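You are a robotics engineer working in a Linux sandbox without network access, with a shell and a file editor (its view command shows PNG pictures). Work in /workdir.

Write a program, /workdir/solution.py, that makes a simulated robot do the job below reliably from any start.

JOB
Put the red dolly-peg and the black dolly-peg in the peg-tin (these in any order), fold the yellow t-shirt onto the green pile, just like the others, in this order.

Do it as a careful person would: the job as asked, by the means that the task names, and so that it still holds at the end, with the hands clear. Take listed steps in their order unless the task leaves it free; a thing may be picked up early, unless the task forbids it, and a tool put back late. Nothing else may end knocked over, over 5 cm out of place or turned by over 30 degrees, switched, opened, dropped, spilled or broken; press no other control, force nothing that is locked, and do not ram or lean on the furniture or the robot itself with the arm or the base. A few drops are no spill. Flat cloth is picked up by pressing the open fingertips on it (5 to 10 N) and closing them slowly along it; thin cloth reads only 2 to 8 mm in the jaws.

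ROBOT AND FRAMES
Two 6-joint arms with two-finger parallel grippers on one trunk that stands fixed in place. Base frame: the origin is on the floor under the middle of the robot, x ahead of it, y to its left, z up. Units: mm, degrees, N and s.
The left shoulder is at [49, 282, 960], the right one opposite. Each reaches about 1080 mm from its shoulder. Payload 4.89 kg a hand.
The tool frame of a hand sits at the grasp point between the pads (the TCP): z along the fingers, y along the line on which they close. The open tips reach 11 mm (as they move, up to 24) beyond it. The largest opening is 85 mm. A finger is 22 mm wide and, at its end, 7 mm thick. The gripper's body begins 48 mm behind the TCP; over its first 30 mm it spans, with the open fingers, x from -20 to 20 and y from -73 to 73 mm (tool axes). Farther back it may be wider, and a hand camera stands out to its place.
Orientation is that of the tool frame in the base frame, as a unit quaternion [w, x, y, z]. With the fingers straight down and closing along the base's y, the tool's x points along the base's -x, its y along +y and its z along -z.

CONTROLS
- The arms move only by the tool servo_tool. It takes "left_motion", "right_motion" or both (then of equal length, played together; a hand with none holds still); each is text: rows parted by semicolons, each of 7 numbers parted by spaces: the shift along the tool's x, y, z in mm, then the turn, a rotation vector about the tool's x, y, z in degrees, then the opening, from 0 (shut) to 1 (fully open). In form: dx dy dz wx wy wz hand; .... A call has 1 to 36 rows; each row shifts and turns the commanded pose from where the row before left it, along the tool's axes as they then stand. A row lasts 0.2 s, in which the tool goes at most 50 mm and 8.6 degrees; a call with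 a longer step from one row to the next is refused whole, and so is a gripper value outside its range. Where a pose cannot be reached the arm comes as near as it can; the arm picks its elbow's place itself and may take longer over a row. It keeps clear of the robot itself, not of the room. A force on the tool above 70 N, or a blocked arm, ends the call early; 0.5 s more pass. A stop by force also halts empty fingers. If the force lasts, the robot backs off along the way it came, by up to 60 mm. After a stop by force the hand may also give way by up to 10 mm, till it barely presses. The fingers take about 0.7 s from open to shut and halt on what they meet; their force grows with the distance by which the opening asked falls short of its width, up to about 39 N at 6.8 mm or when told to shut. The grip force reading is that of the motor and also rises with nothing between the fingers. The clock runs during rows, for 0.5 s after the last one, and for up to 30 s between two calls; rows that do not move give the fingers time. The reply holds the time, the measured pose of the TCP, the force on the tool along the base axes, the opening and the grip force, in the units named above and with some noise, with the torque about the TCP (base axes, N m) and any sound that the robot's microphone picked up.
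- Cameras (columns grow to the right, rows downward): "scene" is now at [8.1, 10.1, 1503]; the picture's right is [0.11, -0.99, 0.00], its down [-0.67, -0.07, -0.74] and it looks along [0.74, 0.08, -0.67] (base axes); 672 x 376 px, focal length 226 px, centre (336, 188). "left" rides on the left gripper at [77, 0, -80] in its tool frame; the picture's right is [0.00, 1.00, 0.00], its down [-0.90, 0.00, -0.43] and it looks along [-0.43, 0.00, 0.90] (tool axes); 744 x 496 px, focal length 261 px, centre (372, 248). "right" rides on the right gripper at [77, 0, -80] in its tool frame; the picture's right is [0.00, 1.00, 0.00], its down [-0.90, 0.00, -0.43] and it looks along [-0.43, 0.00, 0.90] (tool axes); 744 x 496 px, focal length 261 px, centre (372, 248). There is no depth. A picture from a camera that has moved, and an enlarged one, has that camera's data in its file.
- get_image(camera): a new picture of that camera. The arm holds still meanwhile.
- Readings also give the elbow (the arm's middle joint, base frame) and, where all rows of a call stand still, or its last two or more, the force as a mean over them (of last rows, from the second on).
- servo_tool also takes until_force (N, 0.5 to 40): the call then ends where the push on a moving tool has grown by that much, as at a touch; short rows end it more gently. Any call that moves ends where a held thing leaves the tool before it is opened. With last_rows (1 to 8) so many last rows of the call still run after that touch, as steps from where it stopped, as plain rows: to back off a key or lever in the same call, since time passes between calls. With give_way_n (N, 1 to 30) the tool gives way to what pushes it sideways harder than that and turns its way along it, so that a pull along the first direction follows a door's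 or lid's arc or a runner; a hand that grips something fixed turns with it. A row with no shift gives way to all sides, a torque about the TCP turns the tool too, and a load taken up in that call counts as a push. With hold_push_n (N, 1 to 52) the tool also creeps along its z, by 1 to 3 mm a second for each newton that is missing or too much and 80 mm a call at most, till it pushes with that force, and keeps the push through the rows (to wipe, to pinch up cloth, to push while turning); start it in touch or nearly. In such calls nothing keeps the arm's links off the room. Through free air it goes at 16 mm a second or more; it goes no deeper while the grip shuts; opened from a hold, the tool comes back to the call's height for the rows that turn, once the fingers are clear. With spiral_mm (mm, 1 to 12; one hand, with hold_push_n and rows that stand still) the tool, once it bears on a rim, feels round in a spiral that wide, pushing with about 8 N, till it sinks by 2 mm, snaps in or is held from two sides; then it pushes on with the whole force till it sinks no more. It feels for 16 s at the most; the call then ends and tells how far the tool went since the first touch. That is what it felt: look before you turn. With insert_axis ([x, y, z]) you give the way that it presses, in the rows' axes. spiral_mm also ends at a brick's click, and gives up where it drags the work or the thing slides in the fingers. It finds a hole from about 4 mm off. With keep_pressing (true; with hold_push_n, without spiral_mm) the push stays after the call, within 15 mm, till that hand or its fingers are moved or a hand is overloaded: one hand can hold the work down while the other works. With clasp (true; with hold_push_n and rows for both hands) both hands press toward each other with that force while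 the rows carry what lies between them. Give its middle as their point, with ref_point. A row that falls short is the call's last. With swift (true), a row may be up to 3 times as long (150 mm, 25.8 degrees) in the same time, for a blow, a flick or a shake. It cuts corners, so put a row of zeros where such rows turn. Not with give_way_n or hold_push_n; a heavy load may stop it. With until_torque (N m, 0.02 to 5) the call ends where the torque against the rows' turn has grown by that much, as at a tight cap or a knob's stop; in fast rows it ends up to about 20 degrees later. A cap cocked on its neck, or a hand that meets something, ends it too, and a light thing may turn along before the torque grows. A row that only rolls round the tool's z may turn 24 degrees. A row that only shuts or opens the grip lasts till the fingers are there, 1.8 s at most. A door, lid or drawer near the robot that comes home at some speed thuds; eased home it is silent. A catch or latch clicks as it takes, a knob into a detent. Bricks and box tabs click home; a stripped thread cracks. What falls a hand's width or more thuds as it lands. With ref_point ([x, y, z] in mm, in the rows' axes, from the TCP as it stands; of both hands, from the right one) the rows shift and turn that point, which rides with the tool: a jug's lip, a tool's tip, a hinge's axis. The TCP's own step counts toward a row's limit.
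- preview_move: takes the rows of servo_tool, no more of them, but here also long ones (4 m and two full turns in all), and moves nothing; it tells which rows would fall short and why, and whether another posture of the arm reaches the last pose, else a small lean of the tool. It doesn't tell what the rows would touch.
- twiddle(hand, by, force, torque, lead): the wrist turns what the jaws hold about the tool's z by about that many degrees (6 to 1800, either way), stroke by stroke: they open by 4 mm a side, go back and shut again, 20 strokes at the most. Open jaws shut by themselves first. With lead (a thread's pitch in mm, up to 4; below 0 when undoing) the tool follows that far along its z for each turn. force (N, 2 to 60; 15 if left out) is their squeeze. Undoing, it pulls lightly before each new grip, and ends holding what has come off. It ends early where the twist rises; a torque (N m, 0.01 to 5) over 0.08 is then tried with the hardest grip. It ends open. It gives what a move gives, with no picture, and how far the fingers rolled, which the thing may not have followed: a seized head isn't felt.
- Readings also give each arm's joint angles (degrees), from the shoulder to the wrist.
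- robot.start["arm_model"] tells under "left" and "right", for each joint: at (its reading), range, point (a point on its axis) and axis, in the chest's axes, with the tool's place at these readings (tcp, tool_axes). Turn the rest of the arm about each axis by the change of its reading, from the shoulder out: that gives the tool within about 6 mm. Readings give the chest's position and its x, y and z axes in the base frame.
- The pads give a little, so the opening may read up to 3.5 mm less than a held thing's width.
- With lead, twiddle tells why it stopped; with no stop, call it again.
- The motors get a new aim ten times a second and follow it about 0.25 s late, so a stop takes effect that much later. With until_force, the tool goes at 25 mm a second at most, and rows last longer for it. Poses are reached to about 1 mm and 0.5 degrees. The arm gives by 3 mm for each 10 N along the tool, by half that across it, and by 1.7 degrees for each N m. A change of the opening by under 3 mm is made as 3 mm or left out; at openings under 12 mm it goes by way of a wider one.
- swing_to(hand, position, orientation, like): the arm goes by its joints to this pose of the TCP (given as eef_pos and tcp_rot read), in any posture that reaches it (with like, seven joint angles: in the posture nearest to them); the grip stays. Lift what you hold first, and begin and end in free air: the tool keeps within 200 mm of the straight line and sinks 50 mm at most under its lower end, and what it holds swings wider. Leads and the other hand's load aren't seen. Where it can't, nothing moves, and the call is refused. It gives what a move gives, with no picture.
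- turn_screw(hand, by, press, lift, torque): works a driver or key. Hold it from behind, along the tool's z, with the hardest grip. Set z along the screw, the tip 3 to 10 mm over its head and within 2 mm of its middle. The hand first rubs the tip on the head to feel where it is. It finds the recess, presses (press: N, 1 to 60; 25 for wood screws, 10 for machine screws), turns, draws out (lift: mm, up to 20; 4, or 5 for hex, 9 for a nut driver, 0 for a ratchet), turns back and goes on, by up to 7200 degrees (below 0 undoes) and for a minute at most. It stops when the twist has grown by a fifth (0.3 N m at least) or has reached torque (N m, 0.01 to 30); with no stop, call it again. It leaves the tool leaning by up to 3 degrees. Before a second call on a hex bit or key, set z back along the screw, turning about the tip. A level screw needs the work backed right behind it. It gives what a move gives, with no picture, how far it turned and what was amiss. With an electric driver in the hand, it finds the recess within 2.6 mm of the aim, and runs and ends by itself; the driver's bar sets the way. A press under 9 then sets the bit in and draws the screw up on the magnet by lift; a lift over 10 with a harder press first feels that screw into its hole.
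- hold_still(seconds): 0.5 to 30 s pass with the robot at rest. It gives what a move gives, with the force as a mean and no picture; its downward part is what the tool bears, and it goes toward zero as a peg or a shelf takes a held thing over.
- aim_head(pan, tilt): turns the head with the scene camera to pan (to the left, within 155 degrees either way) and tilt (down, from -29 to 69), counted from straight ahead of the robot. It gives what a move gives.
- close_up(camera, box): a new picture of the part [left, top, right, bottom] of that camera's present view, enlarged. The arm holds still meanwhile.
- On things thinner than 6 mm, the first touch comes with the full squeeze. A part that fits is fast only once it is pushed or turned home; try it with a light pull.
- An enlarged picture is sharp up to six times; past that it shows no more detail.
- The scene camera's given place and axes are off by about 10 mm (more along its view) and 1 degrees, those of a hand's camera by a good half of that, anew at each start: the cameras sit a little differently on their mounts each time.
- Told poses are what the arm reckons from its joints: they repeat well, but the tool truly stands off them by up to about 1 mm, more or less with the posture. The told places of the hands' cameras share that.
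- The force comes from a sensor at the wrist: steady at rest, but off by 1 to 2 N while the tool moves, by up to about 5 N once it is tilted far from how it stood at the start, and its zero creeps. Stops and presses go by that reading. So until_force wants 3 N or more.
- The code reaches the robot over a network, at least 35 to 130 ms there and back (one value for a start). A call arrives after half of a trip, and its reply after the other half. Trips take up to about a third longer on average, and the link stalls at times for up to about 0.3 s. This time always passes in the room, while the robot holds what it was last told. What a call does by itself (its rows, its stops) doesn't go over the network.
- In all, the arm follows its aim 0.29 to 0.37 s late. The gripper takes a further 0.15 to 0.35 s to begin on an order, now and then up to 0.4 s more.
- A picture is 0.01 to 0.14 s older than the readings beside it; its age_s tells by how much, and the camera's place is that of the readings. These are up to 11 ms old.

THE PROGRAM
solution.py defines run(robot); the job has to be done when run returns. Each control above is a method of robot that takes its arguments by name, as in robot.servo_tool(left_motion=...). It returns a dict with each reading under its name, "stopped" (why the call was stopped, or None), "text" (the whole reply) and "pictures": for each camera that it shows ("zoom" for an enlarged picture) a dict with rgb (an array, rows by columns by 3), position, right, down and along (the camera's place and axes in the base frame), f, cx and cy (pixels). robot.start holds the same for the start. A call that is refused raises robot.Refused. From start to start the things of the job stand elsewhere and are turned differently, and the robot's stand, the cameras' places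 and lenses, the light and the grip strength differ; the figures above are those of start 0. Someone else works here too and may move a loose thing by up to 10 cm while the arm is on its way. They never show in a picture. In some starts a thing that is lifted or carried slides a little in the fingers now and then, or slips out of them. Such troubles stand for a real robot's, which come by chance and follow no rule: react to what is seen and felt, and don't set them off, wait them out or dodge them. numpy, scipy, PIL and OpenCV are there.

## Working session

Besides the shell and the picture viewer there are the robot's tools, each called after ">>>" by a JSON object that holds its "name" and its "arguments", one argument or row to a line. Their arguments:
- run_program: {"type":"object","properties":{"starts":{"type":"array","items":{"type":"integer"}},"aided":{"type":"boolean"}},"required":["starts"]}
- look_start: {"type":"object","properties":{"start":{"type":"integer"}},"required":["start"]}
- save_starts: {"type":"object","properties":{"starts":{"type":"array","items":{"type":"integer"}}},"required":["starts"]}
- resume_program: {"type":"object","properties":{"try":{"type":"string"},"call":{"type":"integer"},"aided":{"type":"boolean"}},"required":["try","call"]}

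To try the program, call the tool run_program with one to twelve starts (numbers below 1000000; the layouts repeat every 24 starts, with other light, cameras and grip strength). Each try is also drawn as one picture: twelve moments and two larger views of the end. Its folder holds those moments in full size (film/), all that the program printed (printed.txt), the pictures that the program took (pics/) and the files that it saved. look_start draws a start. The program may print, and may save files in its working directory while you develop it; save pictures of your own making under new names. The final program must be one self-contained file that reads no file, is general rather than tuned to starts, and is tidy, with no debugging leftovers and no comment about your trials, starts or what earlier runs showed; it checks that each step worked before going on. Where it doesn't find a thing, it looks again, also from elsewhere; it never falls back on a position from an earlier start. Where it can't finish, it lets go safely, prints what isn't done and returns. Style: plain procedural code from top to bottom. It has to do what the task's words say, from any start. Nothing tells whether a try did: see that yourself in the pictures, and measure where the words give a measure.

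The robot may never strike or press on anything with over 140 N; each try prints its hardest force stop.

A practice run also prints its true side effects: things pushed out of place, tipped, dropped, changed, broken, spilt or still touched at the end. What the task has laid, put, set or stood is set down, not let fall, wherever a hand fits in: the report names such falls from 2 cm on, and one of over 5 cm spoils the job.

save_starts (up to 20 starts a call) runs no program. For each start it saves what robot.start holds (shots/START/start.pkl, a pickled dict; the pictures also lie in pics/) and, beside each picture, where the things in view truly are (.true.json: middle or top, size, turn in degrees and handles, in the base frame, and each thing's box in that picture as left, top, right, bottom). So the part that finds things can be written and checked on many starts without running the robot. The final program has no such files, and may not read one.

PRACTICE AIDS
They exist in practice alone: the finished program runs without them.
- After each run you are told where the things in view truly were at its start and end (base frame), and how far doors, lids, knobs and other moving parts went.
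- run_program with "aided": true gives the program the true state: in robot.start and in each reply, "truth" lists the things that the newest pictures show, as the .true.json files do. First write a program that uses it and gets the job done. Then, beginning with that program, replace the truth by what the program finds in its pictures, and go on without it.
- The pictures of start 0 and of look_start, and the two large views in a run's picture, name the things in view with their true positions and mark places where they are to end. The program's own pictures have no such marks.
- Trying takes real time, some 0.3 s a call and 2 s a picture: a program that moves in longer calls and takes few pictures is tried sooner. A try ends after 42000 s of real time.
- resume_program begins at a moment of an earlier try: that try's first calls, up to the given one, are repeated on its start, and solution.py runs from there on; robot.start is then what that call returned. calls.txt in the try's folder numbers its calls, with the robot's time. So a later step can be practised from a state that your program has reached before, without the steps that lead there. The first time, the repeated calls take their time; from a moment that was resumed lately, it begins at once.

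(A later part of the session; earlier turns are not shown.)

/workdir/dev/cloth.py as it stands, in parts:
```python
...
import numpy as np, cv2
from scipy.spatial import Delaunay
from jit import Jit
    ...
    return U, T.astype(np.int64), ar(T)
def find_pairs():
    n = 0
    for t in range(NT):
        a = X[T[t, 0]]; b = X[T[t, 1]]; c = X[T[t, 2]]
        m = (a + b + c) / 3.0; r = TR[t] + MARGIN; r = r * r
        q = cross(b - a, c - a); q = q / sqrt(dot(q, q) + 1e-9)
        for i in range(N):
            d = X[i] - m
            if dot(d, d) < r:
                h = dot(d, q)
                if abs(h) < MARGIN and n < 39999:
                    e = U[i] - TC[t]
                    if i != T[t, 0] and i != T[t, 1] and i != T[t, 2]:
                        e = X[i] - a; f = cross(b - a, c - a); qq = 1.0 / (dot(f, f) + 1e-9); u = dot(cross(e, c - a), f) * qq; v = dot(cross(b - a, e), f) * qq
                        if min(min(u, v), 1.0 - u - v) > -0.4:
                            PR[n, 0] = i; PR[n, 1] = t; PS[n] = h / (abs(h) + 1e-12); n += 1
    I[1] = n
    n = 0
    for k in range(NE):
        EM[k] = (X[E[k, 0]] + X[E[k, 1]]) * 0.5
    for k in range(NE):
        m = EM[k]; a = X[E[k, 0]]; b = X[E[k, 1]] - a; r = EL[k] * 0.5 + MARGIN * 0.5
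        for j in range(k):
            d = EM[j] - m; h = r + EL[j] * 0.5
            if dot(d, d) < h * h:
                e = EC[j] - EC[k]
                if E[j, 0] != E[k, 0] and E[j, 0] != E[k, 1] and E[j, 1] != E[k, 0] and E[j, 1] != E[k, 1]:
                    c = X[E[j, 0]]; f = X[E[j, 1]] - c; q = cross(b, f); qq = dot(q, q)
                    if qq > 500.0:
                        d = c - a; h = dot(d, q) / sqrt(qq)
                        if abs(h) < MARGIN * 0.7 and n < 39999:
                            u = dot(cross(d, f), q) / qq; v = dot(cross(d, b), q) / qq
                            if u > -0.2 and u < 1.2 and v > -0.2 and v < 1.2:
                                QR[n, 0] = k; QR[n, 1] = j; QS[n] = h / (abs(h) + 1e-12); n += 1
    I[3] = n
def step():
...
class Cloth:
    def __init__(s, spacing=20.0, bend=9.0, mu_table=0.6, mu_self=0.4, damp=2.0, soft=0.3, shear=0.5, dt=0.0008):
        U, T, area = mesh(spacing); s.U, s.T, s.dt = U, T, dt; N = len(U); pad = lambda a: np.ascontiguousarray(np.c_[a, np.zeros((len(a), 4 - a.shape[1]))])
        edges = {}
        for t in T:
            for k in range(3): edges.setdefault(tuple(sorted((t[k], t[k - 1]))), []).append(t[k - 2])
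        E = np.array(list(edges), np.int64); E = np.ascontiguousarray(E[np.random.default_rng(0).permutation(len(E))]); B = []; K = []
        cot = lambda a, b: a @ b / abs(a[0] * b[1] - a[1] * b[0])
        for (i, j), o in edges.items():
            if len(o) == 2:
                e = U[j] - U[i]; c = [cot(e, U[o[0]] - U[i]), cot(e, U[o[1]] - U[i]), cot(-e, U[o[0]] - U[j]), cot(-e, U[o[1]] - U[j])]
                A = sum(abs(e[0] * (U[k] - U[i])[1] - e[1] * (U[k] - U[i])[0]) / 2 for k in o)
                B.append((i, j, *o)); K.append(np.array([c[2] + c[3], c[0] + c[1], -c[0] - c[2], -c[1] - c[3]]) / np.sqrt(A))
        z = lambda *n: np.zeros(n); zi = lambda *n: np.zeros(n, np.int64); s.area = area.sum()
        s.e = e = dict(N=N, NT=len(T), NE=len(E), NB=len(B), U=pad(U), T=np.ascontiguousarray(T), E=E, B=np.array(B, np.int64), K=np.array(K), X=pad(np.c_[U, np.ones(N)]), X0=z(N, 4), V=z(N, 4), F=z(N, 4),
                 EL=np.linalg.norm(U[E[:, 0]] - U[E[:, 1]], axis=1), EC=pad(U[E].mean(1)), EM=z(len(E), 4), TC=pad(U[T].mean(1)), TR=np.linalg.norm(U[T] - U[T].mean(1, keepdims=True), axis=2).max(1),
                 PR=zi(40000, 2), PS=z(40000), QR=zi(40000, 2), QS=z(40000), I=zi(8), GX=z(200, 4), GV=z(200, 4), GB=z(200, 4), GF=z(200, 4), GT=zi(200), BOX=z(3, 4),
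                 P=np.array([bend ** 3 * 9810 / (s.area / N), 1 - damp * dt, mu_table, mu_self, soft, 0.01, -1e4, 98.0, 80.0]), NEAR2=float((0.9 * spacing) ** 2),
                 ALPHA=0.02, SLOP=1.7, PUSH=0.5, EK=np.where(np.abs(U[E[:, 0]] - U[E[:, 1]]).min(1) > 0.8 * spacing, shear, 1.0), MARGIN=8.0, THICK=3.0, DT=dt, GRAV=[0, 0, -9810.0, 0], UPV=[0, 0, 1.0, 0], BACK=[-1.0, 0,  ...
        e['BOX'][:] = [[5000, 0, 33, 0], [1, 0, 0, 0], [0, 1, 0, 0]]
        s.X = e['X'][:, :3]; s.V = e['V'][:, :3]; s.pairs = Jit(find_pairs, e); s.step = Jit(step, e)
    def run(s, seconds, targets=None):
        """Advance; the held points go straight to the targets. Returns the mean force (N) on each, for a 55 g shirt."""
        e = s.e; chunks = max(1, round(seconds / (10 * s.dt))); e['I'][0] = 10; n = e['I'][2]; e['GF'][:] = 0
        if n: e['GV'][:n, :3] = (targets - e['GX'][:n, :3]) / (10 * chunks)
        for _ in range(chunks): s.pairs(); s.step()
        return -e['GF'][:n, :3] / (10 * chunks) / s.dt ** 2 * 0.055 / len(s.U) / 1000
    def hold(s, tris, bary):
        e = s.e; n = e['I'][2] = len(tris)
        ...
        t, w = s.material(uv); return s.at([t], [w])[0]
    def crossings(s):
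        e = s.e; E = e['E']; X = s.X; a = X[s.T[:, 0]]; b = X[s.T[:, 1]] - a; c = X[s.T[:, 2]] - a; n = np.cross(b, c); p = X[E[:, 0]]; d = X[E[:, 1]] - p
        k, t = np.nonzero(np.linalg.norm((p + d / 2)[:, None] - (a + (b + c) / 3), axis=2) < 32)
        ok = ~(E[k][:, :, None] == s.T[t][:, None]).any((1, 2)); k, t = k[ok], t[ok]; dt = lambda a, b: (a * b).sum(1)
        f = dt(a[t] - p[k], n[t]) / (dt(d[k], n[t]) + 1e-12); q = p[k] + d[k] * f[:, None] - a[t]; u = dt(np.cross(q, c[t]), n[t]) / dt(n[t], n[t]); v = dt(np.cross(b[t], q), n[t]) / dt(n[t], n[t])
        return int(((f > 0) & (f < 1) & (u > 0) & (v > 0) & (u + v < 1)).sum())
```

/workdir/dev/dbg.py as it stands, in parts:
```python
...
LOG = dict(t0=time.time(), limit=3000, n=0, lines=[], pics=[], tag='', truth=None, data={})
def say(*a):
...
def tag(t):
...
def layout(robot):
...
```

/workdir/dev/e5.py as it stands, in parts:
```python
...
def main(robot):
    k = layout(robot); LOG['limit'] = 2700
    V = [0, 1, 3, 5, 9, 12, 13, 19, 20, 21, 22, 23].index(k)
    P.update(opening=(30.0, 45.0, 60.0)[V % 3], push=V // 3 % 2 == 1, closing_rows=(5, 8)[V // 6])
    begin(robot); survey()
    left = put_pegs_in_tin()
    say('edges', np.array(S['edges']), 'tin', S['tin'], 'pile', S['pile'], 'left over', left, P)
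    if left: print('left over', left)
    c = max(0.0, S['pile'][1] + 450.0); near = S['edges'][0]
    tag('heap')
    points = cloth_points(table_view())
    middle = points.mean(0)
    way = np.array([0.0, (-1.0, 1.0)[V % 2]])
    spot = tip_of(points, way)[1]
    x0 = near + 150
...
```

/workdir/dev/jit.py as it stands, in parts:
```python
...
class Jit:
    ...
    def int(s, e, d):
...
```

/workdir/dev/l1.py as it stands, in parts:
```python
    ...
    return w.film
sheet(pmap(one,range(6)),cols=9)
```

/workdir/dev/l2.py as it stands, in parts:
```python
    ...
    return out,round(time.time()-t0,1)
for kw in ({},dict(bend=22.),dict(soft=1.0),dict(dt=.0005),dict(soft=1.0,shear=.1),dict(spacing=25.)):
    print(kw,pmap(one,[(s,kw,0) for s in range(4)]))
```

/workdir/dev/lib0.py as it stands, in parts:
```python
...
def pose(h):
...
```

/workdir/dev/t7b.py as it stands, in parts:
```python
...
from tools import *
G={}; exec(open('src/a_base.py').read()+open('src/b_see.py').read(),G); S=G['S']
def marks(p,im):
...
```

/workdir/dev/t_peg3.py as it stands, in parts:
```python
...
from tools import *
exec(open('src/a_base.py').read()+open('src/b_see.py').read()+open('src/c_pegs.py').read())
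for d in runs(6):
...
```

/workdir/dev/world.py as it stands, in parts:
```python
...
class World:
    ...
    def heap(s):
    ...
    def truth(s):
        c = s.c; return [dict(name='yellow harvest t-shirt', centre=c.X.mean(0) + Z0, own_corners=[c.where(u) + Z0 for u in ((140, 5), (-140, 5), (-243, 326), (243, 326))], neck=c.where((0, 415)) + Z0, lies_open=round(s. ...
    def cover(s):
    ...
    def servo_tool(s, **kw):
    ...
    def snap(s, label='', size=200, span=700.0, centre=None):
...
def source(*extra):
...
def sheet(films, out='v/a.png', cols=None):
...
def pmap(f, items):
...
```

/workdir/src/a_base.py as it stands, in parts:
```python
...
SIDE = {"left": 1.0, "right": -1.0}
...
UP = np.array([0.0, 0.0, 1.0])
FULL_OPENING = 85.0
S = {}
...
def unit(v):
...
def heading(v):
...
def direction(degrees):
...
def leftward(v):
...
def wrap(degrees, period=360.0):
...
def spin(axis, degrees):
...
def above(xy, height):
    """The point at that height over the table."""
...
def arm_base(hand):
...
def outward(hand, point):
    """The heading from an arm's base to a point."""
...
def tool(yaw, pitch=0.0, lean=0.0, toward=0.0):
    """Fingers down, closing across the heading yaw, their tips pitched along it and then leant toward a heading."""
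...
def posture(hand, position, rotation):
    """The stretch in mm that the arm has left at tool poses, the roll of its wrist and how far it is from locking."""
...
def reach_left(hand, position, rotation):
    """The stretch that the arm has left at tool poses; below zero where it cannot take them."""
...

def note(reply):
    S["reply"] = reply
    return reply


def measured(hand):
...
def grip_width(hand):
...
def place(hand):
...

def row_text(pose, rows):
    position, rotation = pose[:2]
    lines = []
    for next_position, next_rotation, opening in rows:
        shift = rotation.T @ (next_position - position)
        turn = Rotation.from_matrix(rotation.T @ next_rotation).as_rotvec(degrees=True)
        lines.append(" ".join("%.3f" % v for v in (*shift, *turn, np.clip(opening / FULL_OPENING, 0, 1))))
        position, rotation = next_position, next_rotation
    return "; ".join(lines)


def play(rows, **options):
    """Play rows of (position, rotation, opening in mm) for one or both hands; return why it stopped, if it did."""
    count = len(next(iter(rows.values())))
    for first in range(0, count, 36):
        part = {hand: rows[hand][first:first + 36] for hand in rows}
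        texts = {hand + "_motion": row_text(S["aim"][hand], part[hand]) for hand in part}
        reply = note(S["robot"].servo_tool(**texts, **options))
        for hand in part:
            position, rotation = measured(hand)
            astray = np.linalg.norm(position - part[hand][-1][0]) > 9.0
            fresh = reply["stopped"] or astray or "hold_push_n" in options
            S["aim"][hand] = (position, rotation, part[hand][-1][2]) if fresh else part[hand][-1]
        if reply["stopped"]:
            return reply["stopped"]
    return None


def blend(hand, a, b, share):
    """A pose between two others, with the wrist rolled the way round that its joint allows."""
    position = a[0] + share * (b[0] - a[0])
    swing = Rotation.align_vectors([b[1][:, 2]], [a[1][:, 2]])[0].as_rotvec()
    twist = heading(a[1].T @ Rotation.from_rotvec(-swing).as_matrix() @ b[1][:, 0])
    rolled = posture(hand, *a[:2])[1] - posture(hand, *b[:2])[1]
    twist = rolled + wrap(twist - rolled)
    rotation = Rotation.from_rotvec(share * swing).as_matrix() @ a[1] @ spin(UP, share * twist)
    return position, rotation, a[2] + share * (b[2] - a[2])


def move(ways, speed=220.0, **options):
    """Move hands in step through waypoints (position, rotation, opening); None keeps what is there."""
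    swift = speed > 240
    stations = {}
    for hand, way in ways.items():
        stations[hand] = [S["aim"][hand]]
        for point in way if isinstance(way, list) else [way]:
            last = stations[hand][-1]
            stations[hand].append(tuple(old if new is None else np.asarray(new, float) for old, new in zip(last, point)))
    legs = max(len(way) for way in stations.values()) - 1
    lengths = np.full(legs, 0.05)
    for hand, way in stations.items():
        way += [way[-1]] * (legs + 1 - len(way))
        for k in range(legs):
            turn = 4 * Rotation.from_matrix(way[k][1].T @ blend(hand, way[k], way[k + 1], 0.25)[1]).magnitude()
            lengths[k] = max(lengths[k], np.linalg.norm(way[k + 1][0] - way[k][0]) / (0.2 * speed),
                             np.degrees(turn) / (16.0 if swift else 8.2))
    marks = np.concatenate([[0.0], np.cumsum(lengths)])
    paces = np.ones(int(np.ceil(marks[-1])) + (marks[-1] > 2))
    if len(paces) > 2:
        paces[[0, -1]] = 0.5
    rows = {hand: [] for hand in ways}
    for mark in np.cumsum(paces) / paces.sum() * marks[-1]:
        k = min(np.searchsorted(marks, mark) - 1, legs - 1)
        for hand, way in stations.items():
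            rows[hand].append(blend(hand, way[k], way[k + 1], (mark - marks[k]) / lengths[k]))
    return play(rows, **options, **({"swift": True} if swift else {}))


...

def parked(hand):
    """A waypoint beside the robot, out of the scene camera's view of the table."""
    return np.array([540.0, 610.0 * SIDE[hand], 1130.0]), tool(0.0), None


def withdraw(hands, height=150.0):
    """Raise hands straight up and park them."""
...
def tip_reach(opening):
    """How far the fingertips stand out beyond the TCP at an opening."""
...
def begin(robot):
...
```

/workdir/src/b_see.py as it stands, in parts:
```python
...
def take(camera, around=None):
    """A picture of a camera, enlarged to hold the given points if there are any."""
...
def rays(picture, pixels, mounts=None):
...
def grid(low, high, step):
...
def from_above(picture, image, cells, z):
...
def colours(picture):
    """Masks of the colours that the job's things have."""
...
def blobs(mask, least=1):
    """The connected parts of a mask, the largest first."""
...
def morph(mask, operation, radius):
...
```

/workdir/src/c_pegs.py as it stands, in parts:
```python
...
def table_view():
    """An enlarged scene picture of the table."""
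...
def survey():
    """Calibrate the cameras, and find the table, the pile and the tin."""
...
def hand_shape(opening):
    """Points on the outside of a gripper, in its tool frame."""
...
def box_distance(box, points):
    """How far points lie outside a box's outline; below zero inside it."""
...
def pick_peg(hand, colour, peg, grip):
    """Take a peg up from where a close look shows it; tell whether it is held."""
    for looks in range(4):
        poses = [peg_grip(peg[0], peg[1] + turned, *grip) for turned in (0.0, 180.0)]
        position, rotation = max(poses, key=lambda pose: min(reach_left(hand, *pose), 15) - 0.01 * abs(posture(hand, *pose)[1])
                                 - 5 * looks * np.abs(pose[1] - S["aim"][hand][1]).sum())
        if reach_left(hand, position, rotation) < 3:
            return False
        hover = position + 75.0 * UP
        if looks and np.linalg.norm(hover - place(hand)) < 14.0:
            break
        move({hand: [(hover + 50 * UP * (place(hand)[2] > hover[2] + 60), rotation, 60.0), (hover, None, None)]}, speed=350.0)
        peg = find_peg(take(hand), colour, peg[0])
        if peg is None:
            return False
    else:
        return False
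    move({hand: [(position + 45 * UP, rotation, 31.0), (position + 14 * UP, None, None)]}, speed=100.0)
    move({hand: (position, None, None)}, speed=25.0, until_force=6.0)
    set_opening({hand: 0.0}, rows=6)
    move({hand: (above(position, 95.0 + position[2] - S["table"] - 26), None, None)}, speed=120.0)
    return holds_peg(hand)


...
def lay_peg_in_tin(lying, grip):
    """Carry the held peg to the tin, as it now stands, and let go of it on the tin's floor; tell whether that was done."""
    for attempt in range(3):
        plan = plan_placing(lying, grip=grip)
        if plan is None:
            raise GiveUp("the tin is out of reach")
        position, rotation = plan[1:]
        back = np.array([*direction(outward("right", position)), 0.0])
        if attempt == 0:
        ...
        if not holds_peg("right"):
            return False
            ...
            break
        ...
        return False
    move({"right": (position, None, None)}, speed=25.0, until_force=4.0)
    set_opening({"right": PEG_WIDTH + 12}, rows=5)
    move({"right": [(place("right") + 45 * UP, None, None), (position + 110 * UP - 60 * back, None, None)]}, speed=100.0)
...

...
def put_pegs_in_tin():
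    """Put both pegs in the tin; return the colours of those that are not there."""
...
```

```bash
cd /workdir && python3 - <<'E'
s=open('dev/cloth.py').read()
s=s.replace('''def find_pairs():
    n = 0
''','''def find_pairs():
    I[4] += 1
    for k in range(I[1]):
        n = PR[k, 0] * NT + PR[k, 1]; SG[n] = PS[k]; ST[n] = I[4]
    for k in range(I[3]):
        n = QR[k, 0] * NE + QR[k, 1]; EG[n] = QS[k]; ET[n] = I[4]
    n = 0
''')
s=s.replace('''                            PR[n, 0] = i; PR[n, 1] = t; PS[n] = h / (abs(h) + 1e-12); n += 1
''','''                            PR[n, 0] = i; PR[n, 1] = t; PS[n] = h / (abs(h) + 1e-12); j = i * NT + t
                            if ST[j] == I[4]:
                                PS[n] = SG[j]
                            if FREE[i] + FREE[T[t, 0]] * FREE[T[t, 1]] * FREE[T[t, 2]] != 2:
                                n += 1
''')
s=s.replace('''                                QR[n, 0] = k; QR[n, 1] = j; QS[n] = h / (abs(h) + 1e-12); n += 1
''','''                                QR[n, 0] = k; QR[n, 1] = j; QS[n] = h / (abs(h) + 1e-12); i = k * NE + j
                                if ET[i] == I[4]:
                                    QS[n] = EG[i]
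                                if FREE[E[k, 0]] * FREE[E[k, 1]] * FREE[E[j, 0]] * FREE[E[j, 1]] != 1:
                                    n += 1
''')
s=s.replace("PR=zi(40000, 2),","SG=z(N * len(T)), ST=zi(N * len(T)), EG=z(len(E) ** 2), ET=zi(len(E) ** 2), FREE=zi(N), PR=zi(40000, 2),")
s=s.replace("        return int(((f > 0) & (f < 1) & (u > 0) & (v > 0) & (u + v < 1)).sum())","""        hit = (f > 0) & (f < 1) & (u > 0) & (v > 0) & (u + v < 1)
        if free:
            m = np.zeros(len(X), bool); m[E[k[hit]]] = True; m[s.T[t[hit]]] = True; m[s.T[m[s.T].sum(1) >= 2]] = True; e['FREE'][:] = m
        return int(hit.sum())""").replace("def crossings(s):","def crossings(s, free=False):")
s=s.replace("        k, t = np.nonzero(np.linalg.norm((p + d / 2)[:, None] - (a + (b + c) / 3), axis=2) < 32)","        o = cKDTree(p + d / 2).sparse_distance_matrix(cKDTree(a + (b + c) / 3), 26, output_type='ndarray'); k, t = o['i'], o['j']").replace("import Delaunay","import Delaunay, cKDTree")
s=s.replace("        for _ in range(chunks): s.pairs(); s.step()","""        for _ in range(chunks):
            s.pairs(); s.step()
            if s.untangle and e['I'][4] % 25 == 0: s.crossings(True)""").replace("dt=0.0008):","dt=0.0008, untangle=True):").replace("s.U, s.T, s.dt = U, T, dt;","s.U, s.T, s.dt, s.untangle = U, T, dt, untangle;")
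open('dev/cloth.py','w').write(s)
s=open('dev/l2.py').read()
s=s.replace("({},dict(bend=22.),dict(soft=1.0),dict(dt=.0005),dict(soft=1.0,shear=.1),dict(spacing=25.))","(dict(untangle=False),{},dict(shear=.1),dict(spacing=25.))").replace('range(4)','range(6)')
open('dev/l2.py','w').write(s)
E
python3 dev/l2.py
```

```text
{'untangle': False} [([0, 0, 0, 0, 0, 0, 0, 0, 0, 0], 9.0), ([0, 12, 11, 12, 9, 12, 18, 18, 22, 22], 9.4), ([0, 0, 0, 0, 0, 0, 0, 0, 0, 0], 9.1), ([0, 0, 0, 0, 0, 0, 0, 0, 0, 0], 9.2), ([0, 0, 0, 0, 0, 0, 0, 0, 0, 0], 8.9), ([0, 0, 0, 0, 0, 0, 0, 0, 0, 0], 8.6)]
{} [([0, 0, 0, 0, 0, 0, 0, 0, 0, 0], 9.7), ([0, 180, 486, 555, 160, 384, 303, 12, 0, 0], 9.2), ([0, 0, 0, 0, 0, 0, 0, 0, 0, 0], 9.6), ([0, 0, 0, 0, 0, 0, 0, 2, 27, 26], 9.7), ([0, 0, 0, 0, 0, 0, 0, 0, 0, 0], 9.6), ([0, 0, 0, 0, 0, 0, 0, 0, 0, 0], 9.3)]
{'shear': 0.1} [([0, 0, 0, 0, 0, 0, 0, 0, 0, 0], 10.6), ([0, 0, 0, 0, 0, 0, 0], 7.7), ([0, 0, 0, 0, 0, 0, 0, 0, 0, 0], 10.0), ([0, 0, 0, 0, 0, 0, 0], 7.3), ([0, 0, 0, 0, 0, 0, 0, 0, 0, 0], 10.2), ([0, 7, 0, 0, 0, 0, 0, 0, 3, 0], 9.9)]
{'spacing': 25.0} [([0, 0, 5, 4, 23, 0, 0, 0, 0, 0], 4.9), ([0, 0, 9, 0, 0, 0, 0, 0, 0, 0], 5.2), ([0, 0, 0, 0, 0, 0, 0, 0, 0, 0], 5.2), ([0, 11, 15, 93, 11, 29, 72, 6, 16, 20], 5.4), ([0, 0, 0, 0, 0, 0, 0, 0, 0, 0], 4.8), ([0, 0, 3, 0, 0, 0, 0, 0, 0, 0], 4.8)]
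```

```bash
cd /workdir && sed -i 's/soft=0.3, shear=0.5/soft=0.3, shear=0.1/' dev/cloth.py && python3 - <<'E'
s=open('src/a_base.py').read()
a=s.index("def play(rows"); b=s.index("def blend(")
s=s[:a]+'''def play(rows, **options):
    """Play rows of (position, rotation, opening in mm) for one or both hands; return why it stopped, if it did."""
    count = len(next(iter(rows.values())))
    for first in range(0, count, 36):
        part = {hand: rows[hand][first:first + 36] for hand in rows}
        steps = {hand: row_steps(S["aim"][hand], part[hand]) for hand in part}
        texts = {hand + "_motion": "; ".join(" ".join("%.3f" % v for v in step) for step in steps[hand]) for hand in part}
        sizes = np.linalg.norm(np.vstack(list(steps.values()))[:, :6].reshape(-1, 2, 3), axis=2)
        swift = {"swift": True} if (sizes > (49.9, 8.58)).any() else {}
        reply = note(S["robot"].servo_tool(**texts, **swift, **options))
        for hand in part:
            position, rotation = measured(hand)
            astray = np.linalg.norm(position - part[hand][-1][0]) > 9.0
            fresh = reply["stopped"] or astray or "hold_push_n" in options
            S["aim"][hand] = (position, rotation, part[hand][-1][2]) if fresh else part[hand][-1]
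        if reply["stopped"]:
            return reply["stopped"]
    return None


'''+s[b:]
a=s.index("def row_text("); b=s.index("def play(rows")
s=s[:a]+'''def row_steps(pose, rows):
    position, rotation = pose[:2]
    steps = []
    for next_position, next_rotation, opening in rows:
        turn = Rotation.from_matrix(rotation.T @ next_rotation).as_rotvec(degrees=True)
        steps.append([*rotation.T @ (next_position - position), *turn, np.clip(opening / FULL_OPENING, 0, 1)])
        position, rotation = next_position, next_rotation
    return np.array(steps)


'''+s[b:]
a=s.index("def move(ways"); b=s.index("def parked(")
s=s[:a]+'''def path(ways, speed, before=None):
    """Rows that take hands in step through waypoints (position, rotation, opening); None keeps what is there."""
    rows = {hand: list(before[hand]) if before else [] for hand in ways}
    stations = {}
    for hand, way in ways.items():
        stations[hand] = [rows[hand][-1] if before else S["aim"][hand]]
        for point in way if isinstance(way, list) else [way]:
            last = stations[hand][-1]
            stations[hand].append(tuple(old if new is None else np.asarray(new, float) for old, new in zip(last, point)))
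    legs = max(len(way) for way in stations.values()) - 1
    lengths = np.full(legs, 0.05)
    for hand, way in stations.items():
        way += [way[-1]] * (legs + 1 - len(way))
        for k in range(legs):
            turn = 4 * Rotation.from_matrix(way[k][1].T @ blend(hand, way[k], way[k + 1], 0.25)[1]).magnitude()
            lengths[k] = max(lengths[k], np.linalg.norm(way[k + 1][0] - way[k][0]) / (0.2 * speed),
                             np.degrees(turn) / (16.0 if speed > 240 else 8.2))
    marks = np.concatenate([[0.0], np.cumsum(lengths)])
    paces = np.ones(int(np.ceil(marks[-1])) + (marks[-1] > 2))
    if len(paces) > 2:
        paces[[0, -1]] = 0.5
    for mark in np.cumsum(paces) / paces.sum() * marks[-1]:
        k = min(np.searchsorted(marks, mark) - 1, legs - 1)
        for hand, way in stations.items():
            rows[hand].append(blend(hand, way[k], way[k + 1], (mark - marks[k]) / lengths[k]))
    return rows


def move(ways, speed=220.0, **options):
    return play(path(ways, speed), **options)


def set_opening(openings):
    """Open or shut fingers where the hands stand."""
    return play({hand: [(*S["aim"][hand][:2], opening)] for hand, opening in openings.items()})


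'''+s[b:]
s=s.replace('''def note(reply):''','''def arm_balls(hand, position, rotation):
    """Middles and radii of balls that fill an arm and its gripper."""
    base, along = arm_base(hand), rotation[:, 2]
    wrist = position - 242.0 * along
    angle = heading(wrist - base) + SIDE[hand] * np.degrees(np.arcsin(134.0 / max(np.hypot(*(wrist - base)[:2]), 135.0)))
    ahead, aside = spin(UP, angle).T[:2]
    end = wrist - 100.0 * unit(np.cross(along, aside))
    far, high = (end - base) @ ahead, (end - base)[2]
    span = min(np.hypot(far, high), 816.0)
    rise = np.arctan2(high, far) + np.arccos(min((425.0 ** 2 + span ** 2 - 392.0 ** 2) / (850.0 * span), 1.0))
    chain = [position - 90.0 * along, wrist, end, base + far * ahead + high * UP,
             base + 425.0 * (np.cos(rise) * ahead + np.sin(rise) * UP)]
    links = np.concatenate([np.linspace(a, b, count) for a, b, count in zip(chain, chain[1:], (5, 3, 4, 9))])
    gripper = np.array([(0, 0, 10, 26), (0, -25, -28, 22), (0, 25, -28, 22), (0, -48, -70, 25), (0, 48, -70, 25),
                        (77, 0, -85, 24), (-52, 0, -112, 26)], float)
    return np.vstack([links, position + gripper[:, :3] @ rotation.T]), np.append(np.full(len(links), 46.0), gripper[:, 3])


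def arms_gap(poses):
    """The room between the two arms at tool poses."""
    (these, radii), (those, others) = (arm_balls(hand, *poses[hand][:2]) for hand in HANDS)
    return (np.linalg.norm(these[:, None] - those, axis=2) - radii[:, None] - others).min()


def note(reply):''')
open('src/a_base.py','w').write(s)
s=open('src/c_pegs.py').read()
s=s.replace("set_opening({hand: 0.0}, rows=6)","set_opening({hand: 0.0})").replace('PEG_WIDTH + 12}, rows=5)','PEG_WIDTH + 12})')
open('src/c_pegs.py','w').write(s)
E
cat > src/d_cloth.py <<'E'

# ---------------------------------------------------------------- seeing the shirt

CELL = 2.0


def cloth_pixels(picture):
    """The pixels that show the yellow shirt."""
    masks = colours(picture)
    parts = blobs(morph(masks["yellow"], cv2.MORPH_CLOSE, 2), 40)
    large = [part for part in parts if part.sum() > 0.05 * parts[0].sum()]
    return ndimage.binary_fill_holes(np.any(large, 0)) if parts else np.zeros_like(masks["yellow"])


def table_cells():
    near, right, left = S["edges"]
    return grid((near - 40, right), (1300.0, left), CELL)


def clear_pixels(picture):
    """The pixels in which a hand's own fingers cannot be."""
    rows, columns = np.indices(picture["rgb"].shape[:2])
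    return (rows < picture["cy"] + 0.14 * picture["f"]) | (np.abs(columns - picture["cx"]) > 0.9 * picture["f"])


def footprint(pictures, level=3.0):
    """The cells of the table that the shirt covers in all pictures that show them."""
    cells, z = table_cells(), S["table"] + level
    shown, denied = np.zeros((2, *cells.shape[:2]), bool)
    for picture in pictures:
        cloth = cloth_pixels(picture)
        shown |= from_above(picture, cloth, cells, z) > 0.5
        if picture["camera"] != "scene":
            denied |= from_above(picture, clear_pixels(picture) & ~cloth, cells, z) > 0.5
    parts = blobs(morph(shown & ~denied, cv2.MORPH_OPEN, 1), 300)
    return ndimage.binary_fill_holes(parts[0]) if parts else None


def look_down(middle):
    """Pictures of both hands' cameras from high over the near half of the table, either side of a y."""
    ways = {}
    for hand in HANDS:
        position = above((S["edges"][0] + 140, middle + 150.0 * SIDE[hand]), 390.0)
        while reach_left(hand, position, tool(0.0, 9.0)) < 10:
            position[:2] -= 10.0 * direction(outward(hand, position))
        ways[hand] = [(np.array([*place(hand)[:2], max(place(hand)[2], S["table"] + 110)]), None, None),
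                      (position, tool(0.0, 9.0), FULL_OPENING)]
    move(ways, speed=400.0)
    return [take(hand) for hand in HANDS]


def find_shirt(middle=None):
    """The shirt's footprint, from above a y or else from where the scene camera shows it."""
    if middle is None:
        withdraw(HANDS)
        rough = footprint([table_view()], 10.0)
        middle = np.mean(S["edges"][1:]) if rough is None else table_cells()[rough][:, 1].mean()
    S["views"] = look_down(middle)
    return footprint(S["views"])


def outline_of(mask):
    """Points about 2 mm apart round a footprint, anticlockwise."""
    contour = max(cv2.findContours(mask.astype(np.uint8), cv2.RETR_EXTERNAL, cv2.CHAIN_APPROX_NONE)[0], key=len)[:, 0]
    points = ndimage.gaussian_filter1d(table_cells()[contour[:, 1], contour[:, 0]], 1.5, axis=0, mode="wrap")
    points = points if cv2.contourArea(points.astype(np.float32), True) > 0 else points[::-1]
    run = np.concatenate([[0.0], np.cumsum(np.linalg.norm(np.diff(points, axis=0), axis=1))])
    return np.stack([np.interp(np.arange(0.0, run[-1], CELL), run, points[:, k]) for k in (0, 1)], 1)


def corners_of(outline, least=35.0):
    """The outline's outer corners as (tip, outward direction, degrees by which the outline turns there)."""
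    before, after = outline - np.roll(outline, 17, 0), np.roll(outline, -17, 0) - outline
    turn = wrap(np.degrees(np.arctan2(*after.T[::-1]) - np.arctan2(*before.T[::-1])))
    peaks = np.nonzero((turn >= ndimage.maximum_filter1d(turn, 25, mode="wrap")) & (turn > least))[0]
    return [(outline[k], unit(unit(before[k]) - unit(after[k])), turn[k]) for k in peaks]


def hang_length():
    """How far the shirt hangs below the hands that hold it."""
    top = np.mean([held_spot(hand) for hand in HANDS], 0)
    picture = take("scene", [top + (x, y, z) for x in (-60, 60) for y in (-340, 340) for z in (-520, 60)])
    S["curtain"] = picture
    origin, ways = rays(picture, np.argwhere(cloth_pixels(picture))[:, ::-1])
    heights = origin[2] + ways[:, 2] * (top[0] - origin[0]) / ways[:, 0]
    return top[2] - np.percentile(heights, 0.1) if len(heights) else 0.0


# ---------------------------------------------------------------- handling cloth

P = dict(opening=32.0, slow=False, step=5.0)


def tips_at(spot, height, rotation, opening):
    """The tool pose whose lowest point stands at a height, with the fingertips over a spot."""
    position = above(spot, 0.0) - tip_reach(opening) * rotation[:, 2]
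    position[2] = S["table"] + height - (hand_shape(opening) @ rotation[2]).min()
    return position, rotation, opening


def stances(hand, spots, closing, weight):
    """The best ways (cost, yaw, pitch) in which a hand reaches spots with both fingertips level."""
    yaw, pitch = grid((-180, -40), (180, 36), 5.0).reshape(-1, 2).T
    yaw = wrap(yaw + closing)
    rotation = tool(yaw, pitch)
    fits = np.ones(len(yaw), bool)
    for spot in spots:
        for height in (0.0, 70.0):
            fits &= reach_left(hand, above(spot, height) - 23.0 * rotation[..., 2], rotation) > 8
    roll = posture(hand, above(spots[0], 23.0), rotation)[1]
    cost = np.abs(pitch) + weight * np.abs(wrap(yaw + 90 - closing, 180)) + 0.3 * np.maximum(np.abs(roll) - 100, 0)
    best = {}
    for k in np.argsort(cost):
        if fits[k]:
            best.setdefault(round(yaw[k] / 20), (cost[k], yaw[k], pitch[k]))
    return list(best.values())


def plan_pinches(jobs, weight=0.3):
    """Share one or two jobs (spots that a hand has to reach, heading along which it closes) between the hands.

    Returns the cost and, for each hand, its spots, yaw and pitch; None if the arms cannot do it."""
    plans = []
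    for hands in (HANDS, HANDS[::-1]):
        options = [stances(hand, spots, closing, weight) for hand, (spots, closing) in zip(hands, jobs)]
        for choice in sorted(itertools.product(*options), key=lambda choice: sum(way[0] for way in choice))[:60]:
            plan = {hand: (job[0], *way[1:]) for hand, job, way in zip(hands, jobs, choice)}
            if len(plan) == 1 or all(arms_gap({hand: tips_at(spots[k], 0.0, tool(yaw, pitch), 30.0)
                                               for hand, (spots, yaw, pitch) in plan.items()}) > 20 for k in (0, -1)):
                distance = sum(np.linalg.norm(plan[hand][0][0] - arm_base(hand)[:2]) for hand in plan)
                plans.append((sum(way[0] for way in choice) + 0.1 * distance, plan))
                break
    return min(plans, key=lambda plan: plan[0]) if plans else None


def holds_cloth(hand):
    return S["aim"][hand][2] < 1 and grip_width(hand) > 0.9


def pinch(plan, opening=None):
    """Press the open fingertips on the cloth and close them along it; tell whether all hands hold some."""
    opening = opening or P["opening"]

    def poses(height, width=opening):
        return {hand: tips_at(spots[0], height, tool(yaw, pitch), width) for hand, (spots, yaw, pitch) in plan.items()}

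    idle = {hand: parked(hand) for hand in HANDS if hand not in plan and not holds_cloth(hand)}
    move({**poses(85.0), **idle}, speed=350.0)
    rows = path(poses(9.0), 130.0)
    steps = [poses(4.0), poses(1.0), poses(-0.5)]
    if P["slow"]:
        steps += [poses(-0.5, width) for width in (0.7 * opening, 13.0, 0.0)]
    else:
        steps += [poses(-0.5 + 0.7 * (k % 2 == 0), width) for k, width in enumerate((0.8 * opening, 0.6 * opening, 13.0, 0, 0, 0, 0))]
    play({hand: rows[hand] + [step[hand] for step in steps] for hand in plan})
    return all(holds_cloth(hand) for hand in plan)


def held_spot(hand):
    position, rotation = S["aim"][hand][:2]
    return position + 22.0 * rotation[:, 2]


def carried(hand, spot, height, yaw):
    """A waypoint with the fingertips over a spot, as upright as the arm's reach allows."""
    for lean in np.arange(0.0, 80.0, 2.0):
        position, rotation, _ = tips_at(spot, height, tool(yaw, 0.0, lean, outward(hand, spot)), 26.0)
        if reach_left(hand, position, rotation) > 14:
            break
    return position, rotation, None


def both(middle, height, apart, line):
    """Waypoints that hold the shirt out along a heading (from the right hand to the left), each hand turned with it."""
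    return {hand: carried(hand, middle + SIDE[hand] * apart / 2 * direction(line), height, line + S["twist"][hand])
            for hand in HANDS}


def through(*steps):
    return {hand: [step[hand] for step in steps] for hand in steps[0]}


def let_go(hands, before=None):
    """Open the fingers, after the given rows if there are any, and draw them up out of the cloth."""
    rows = {hand: list(before[hand]) if before else [] for hand in hands}
    for hand in hands:
        position, rotation = (rows[hand][-1] if before else S["aim"][hand])[:2]
        rows[hand] += [(position + rise * UP, rotation, 28.0) for rise in (0.0, 12.0, 40.0, 70.0)]
    return play(rows)


def work_middle():
    return max(0.0, S["pile"][1] + 410.0)


def hold_up(plan):
    """Lift the pinched shirt between the hands and pull it taut; return how far apart they are, or None if it slips."""
    spots = {hand: held_spot(hand)[:2] for hand in HANDS}
    start, span = (spots["left"] + spots["right"]) / 2, spots["left"] - spots["right"]
    line, apart = wrap(heading(span) - 90) + 90, np.linalg.norm(span) - 4
    S["twist"] = {hand: plan[hand][1] - line for hand in HANDS}
    middle = np.array([S["edges"][0] + 130, work_middle()])
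    move(through({hand: (place(hand) + 50 * UP, None, None) for hand in HANDS},
                 *[both(start + share * (middle - start), 50 + 420 * share, apart, line + share * (90 - line))
                   for share in (0.25, 0.5, 0.75, 1.0)]), speed=300.0)
    if not all(map(holds_cloth, HANDS)):
        return None
    hang_length()
    play(through(*[both(middle, 470.0, wide, 90.0) for wide in np.arange(apart + 2 * P["step"], 540.0, 2 * P["step"])]),
         until_force=3.5)
    apart = np.linalg.norm(held_spot("left") - held_spot("right")) - 5
    return apart if all(map(holds_cloth, HANDS)) else None


def plan_laying(apart, length, ways, outline):
    """Where the hands end and their heading on the way there, so that an outline (behind, aside) lies free and in reach."""
    near, right, left = S["edges"]
    ends = grid((near + 10, right + 200), (1100.0, left - 100), 10.0).reshape(-1, 1, 2)
    best = None
    for way in ways:
        ahead, across = direction(way), leftward(direction(way)) * np.sign(direction(way)[0])
        points = ends - outline[:, :1] * ahead + outline[:, 1:] * across
        room = np.min([box_distance(S["pile"], points) - 20, box_distance(S["tin"], points) - 20,
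                       points[..., 0] - near - 4, left - 10 - points[..., 1]], 0).min(1)
        far = np.max([np.linalg.norm(ends[:, 0] - back * ahead + SIDE[hand] * apart / 2 * across - arm_base(hand)[:2], axis=1)
                      for hand in HANDS for back in (0.0, length)], 0)
        cost = far + 0.5 * abs(wrap(way, 180)) - 5 * np.minimum(room, 0)
        k = cost.argmin()
        if best is None or cost[k] < best[0]:
            best = cost[k], ends[k, 0], way
    return best[1:]


def lay_out(apart, length, ways, outline):
    """Lower the held shirt till it touches, draw it out along the table and let go; return its middle."""
    end, way = plan_laying(apart, length, ways, outline)
    ahead, line = direction(way), wrap(way, 180) + 90
    start = end - (length + 45) * ahead
    say('lay', end, way, apart, length)
    rows = path(through(both(start, length + 25, apart, line), both(start + 35 * ahead, length - 15, apart, line),
                        *[both(end - share * (length + 10) * ahead, 6 + share * (length - 21), apart, line)
                          for share in (0.75, 0.5, 0.25, 0.1, 0.0)]), 230.0)
    let_go(HANDS, rows)
    return end - length / 2 * ahead
E
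sed -i '1s/^/import itertools\n\n/' src/a_base.py
cat > dev/e6.py <<'E'
def shirt():
    t = truth('yellow'); return np.array(t['own_corners'] + [t['neck']], float)
def look(middle=None):
    mask = find_shirt(middle)
    m = table_cells()[mask].mean(0)
    if middle is not None and abs(m[1] - middle) > 120: mask = find_shirt(m[1])
    return mask
def dev_look(middle):
    withdraw(HANDS)
    take('scene', [above((x, middle + y), 0.0) for x in (570, 1100) for y in (-330, 330)])
    return look(middle)
def box_shape(length, half):
    return np.array([(b, a) for b in np.linspace(-15, length, 6) for a in (-half, half)])
def ends_of(outline):
    d = np.linalg.norm(outline[:, None] - outline, axis=2); a, b = np.unravel_index(d.argmax(), d.shape)
    way = unit(outline[a] - outline[b]); return [(outline[a], way), (outline[b], -way)]
def two_hands(tips, inset=20.0):
    spots = [t[0] - inset * t[1] for t in tips]
    return plan_pinches([([s], heading(spots[0] - spots[1]) + 90) for s in spots])
def main(robot):
    k = layout(robot); LOG['limit'] = 4200
    V = VARIANT(k)
    P.update(slow=V % 2 == 1, step=(5.0, 2.5)[V // 2 % 2])
    begin(robot); survey()
    left = put_pegs_in_tin()
    say('edges', np.array(S['edges']), 'tin', S['tin'], 'pile', S['pile'], 'left over', left, P, V)
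    if left: print('left over', left)
    unfold(V)
def VARIANT(k): return [0, 1, 3, 5, 12, 19, 13, 20].index(k)
def unfold(V):
    tag('heap'); mask = look(); c = work_middle()
    for trial in range(2):
        tips = ends_of(outline_of(mask)); middle = table_cells()[mask].mean(0)
        plan = two_hands(tips)
        if plan is not None and plan[0] < 215: break
        tag('drag')
        goal = np.array([S['edges'][0] + 170, c])
        if V % 3 == 2:
            t = min(tips, key=lambda t: t[0][1]); spot = t[0] - 20 * t[1]; closing = heading(t[1]) + 90; shift = goal - middle + (0, -30)
        else:
            spot = middle; closing = heading(tips[0][1]) + 90; shift = goal - middle
        plan = plan_pinches([([spot, spot + shift], closing)])[1]; hand = list(plan)[0]
        say('drag', spot, shift, plan)
        pinch(plan, 32.0 if V % 3 == 2 else 45.0)
        rot = tool(*plan[hand][1:])
        let_go([hand], path({hand: [tips_at(spot, 14.0, rot, 0.0), tips_at(spot + shift, 14.0, rot, 0.0)]}, 200.0))
        tag('dragged'); mask = dev_look(c)
    last = None
    for hold in range(4):
        tag('hold%d' % hold)
        outline = outline_of(mask); corners = corners_of(outline); T = shirt()
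        seen = {}
        for name, t in zip(('H1', 'H2', 'S1', 'S2'), T):
            near = [q for q in corners if np.linalg.norm(q[0] - t[:2]) < 38]
            if near: seen[name] = min(near, key=lambda q: np.linalg.norm(q[0] - t[:2]))
        pairs = [p for p in (('H1', 'H2'), ('S1', 'S2'), ('H1', 'S2'), ('H2', 'S1'), ('H1', 'S1'), ('H2', 'S2')) if p != last and all(n in seen for n in p)]
        if last == ('H1', 'H2') and (truth('yellow')['lies_open'] > .93 or ('S1', 'S2') not in pairs): break
        options = [(p, two_hands([seen[n] for n in p])) for p in pairs if hold] + [(None, two_hands(ends_of(outline)))]
        options = [o for o in options if o[1] is not None]
        if not options: print('no plan'); return
        last, (cost, plan) = options[0]
        say('seen', list(seen), 'pair', last, 'cost', cost, plan)
        if not pinch(plan):
            say('MISS'); let_go(HANDS); mask = look(c); last = None; continue
        take('left'); take('right')
        apart = hold_up(plan)
        if apart is None:
            say('LOST'); print('lost')
            move({h: carried(h, held_spot(h)[:2] + (60, 0), 120.0, 90 + S['twist'][h]) for h in HANDS}); let_go(HANDS); mask = look(); last = None; continue
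        length = min(hang_length(), 450.0); say('apart', apart, 'length', length)
        front = colours(S['curtain'])['purple'][cloth_pixels(S['curtain'])].sum(); say('purple', front)
        ways = np.arange(-30.0, 31, 15) + (180 if (front > 60) != (hold == 0 and V % 2 == 0) else 0)
        middle = lay_out(apart, length, ways, box_shape(length, max(apart / 2 + 30, 220)))
        tag('laid%d' % hold); mask = dev_look(middle[1])
        print(last, round(apart), round(length), truth('yellow')['lies_open'], end='; ')
    print('sim', S['reply']['clock'])
E
cat > dev/l3.py <<'E'
from world import *
import time,sys
def one(seed):
    G,w=start(source('e6'),seed); w.heap(); w.snap('heap')
    G['S']['robot']=r=G['_wrap_robot'](w)
    t0=G['tag']; h0=G['lay_out']; d0=G['dev_look']
    def lay_out(*a): w.snap('hang %d %d'%(a[0],a[1])); return h0(*a)
    def dev_look(m): w.snap(G['LOG']['tag']); return d0(m)
    G.update(lay_out=lay_out,dev_look=dev_look); t=time.time()
    try: G['unfold'](seed)
    except Exception: import traceback; traceback.print_exc()
    print(seed,round(time.time()-t),round(w.active),w.c.crossings(),sorted(set(x[:3] for x in w.warn)))
    open('/tmp/log%d.txt'%seed,'w').write('\n'.join(G['LOG']['lines']))
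    return w.film
sheet(pmap(one,range(6)),cols=10)
E
python3 dev/l3.py
```

```text
no plan
1 7 9 906 []
3 3 4 351 []
5 5 9 46 []
0 6 10 333 []
2 3 4 51 []
4 6 9 71 []Traceback (most recent call last):
  File "/workdir/dev/l3.py", line 10, in one
    try: G['unfold'](seed)
         ~~~~~~~~~~~^^^^^^
  File "solution.py", line 1154, in unfold
  File "solution.py", line 1006, in hold_up
    for trial in range(3):
    ^^^^^^^^^^^^^^^^^^^^^^
        ok = pinch_tip(hand, spot, way); take(hand)
        ^^^^^^^^^^^^^^^^^
  File "solution.py", line 157, in play
    swift = speed > 240
    
  File "solution.py", line 147, in row_steps
    swing = Rotation.align_vectors([b[1][:, 2]], [a[1][:, 2]])[0].as_rotvec()
    
TypeError: unsupported operand type(s) for /: 'NoneType' and 'float'
Traceback (most recent call last):
  File "/workdir/dev/l3.py", line 10, in one
    try: G['unfold'](seed)
         ~~~~~~~~~~~^^^^^^
  File "solution.py", line 1154, in unfold
  File "solution.py", line 1006, in hold_up
    for trial in range(3):
    ^^^^^^^^^^^^^^^^^^^^^^
  File "solution.py", line 157, in play
    swift = speed > 240
    
  File "solution.py", line 147, in row_steps
    swing = Rotation.align_vectors([b[1][:, 2]], [a[1][:, 2]])[0].as_rotvec()
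    
TypeError: unsupported operand type(s) for /: 'NoneType' and 'float'
Traceback (most recent call last):
  File "/workdir/dev/l3.py", line 10, in one
    try: G['unfold'](seed)
         ~~~~~~~~~~~^^^^^^
  File "solution.py", line 1154, in unfold
  File "solution.py", line 1006, in hold_up
    for trial in range(3):
    ^^^^^^^^^^^^^^^^^^^^^^
  File "solution.py", line 157, in play
    swift = speed > 240
    
  File "solution.py", line 147, in row_steps
    swing = Rotation.align_vectors([b[1][:, 2]], [a[1][:, 2]])[0].as_rotvec()
    
TypeError: unsupported operand type(s) for /: 'NoneType' and 'float'
Traceback (most recent call last):
  File "/workdir/dev/l3.py", line 10, in one
    try: G['unfold'](seed)
         ~~~~~~~~~~~^^^^^^
  File "solution.py", line 1154, in unfold
  File "solution.py", line 1006, in hold_up
    for trial in range(3):
    ^^^^^^^^^^^^^^^^^^^^^^
  File "solution.py", line 157, in play
    swift = speed > 240
    
  File "solution.py", line 147, in row_steps
    swing = Rotation.align_vectors([b[1][:, 2]], [a[1][:, 2]])[0].as_rotvec()
    
TypeError: unsupported operand type(s) for /: 'NoneType' and 'float'
Traceback (most recent call last):
  File "/workdir/dev/l3.py", line 10, in one
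    try: G['unfold'](seed)
         ~~~~~~~~~~~^^^^^^
  File "solution.py", line 1154, in unfold
  File "solution.py", line 1006, in hold_up
    for trial in range(3):
    ^^^^^^^^^^^^^^^^^^^^^^
  File "solution.py", line 157, in play
    swift = speed > 240
    
  File "solution.py", line 147, in row_steps
    swing = Rotation.align_vectors([b[1][:, 2]], [a[1][:, 2]])[0].as_rotvec()
    
TypeError: unsupported operand type(s) for /: 'NoneType' and 'float'
```

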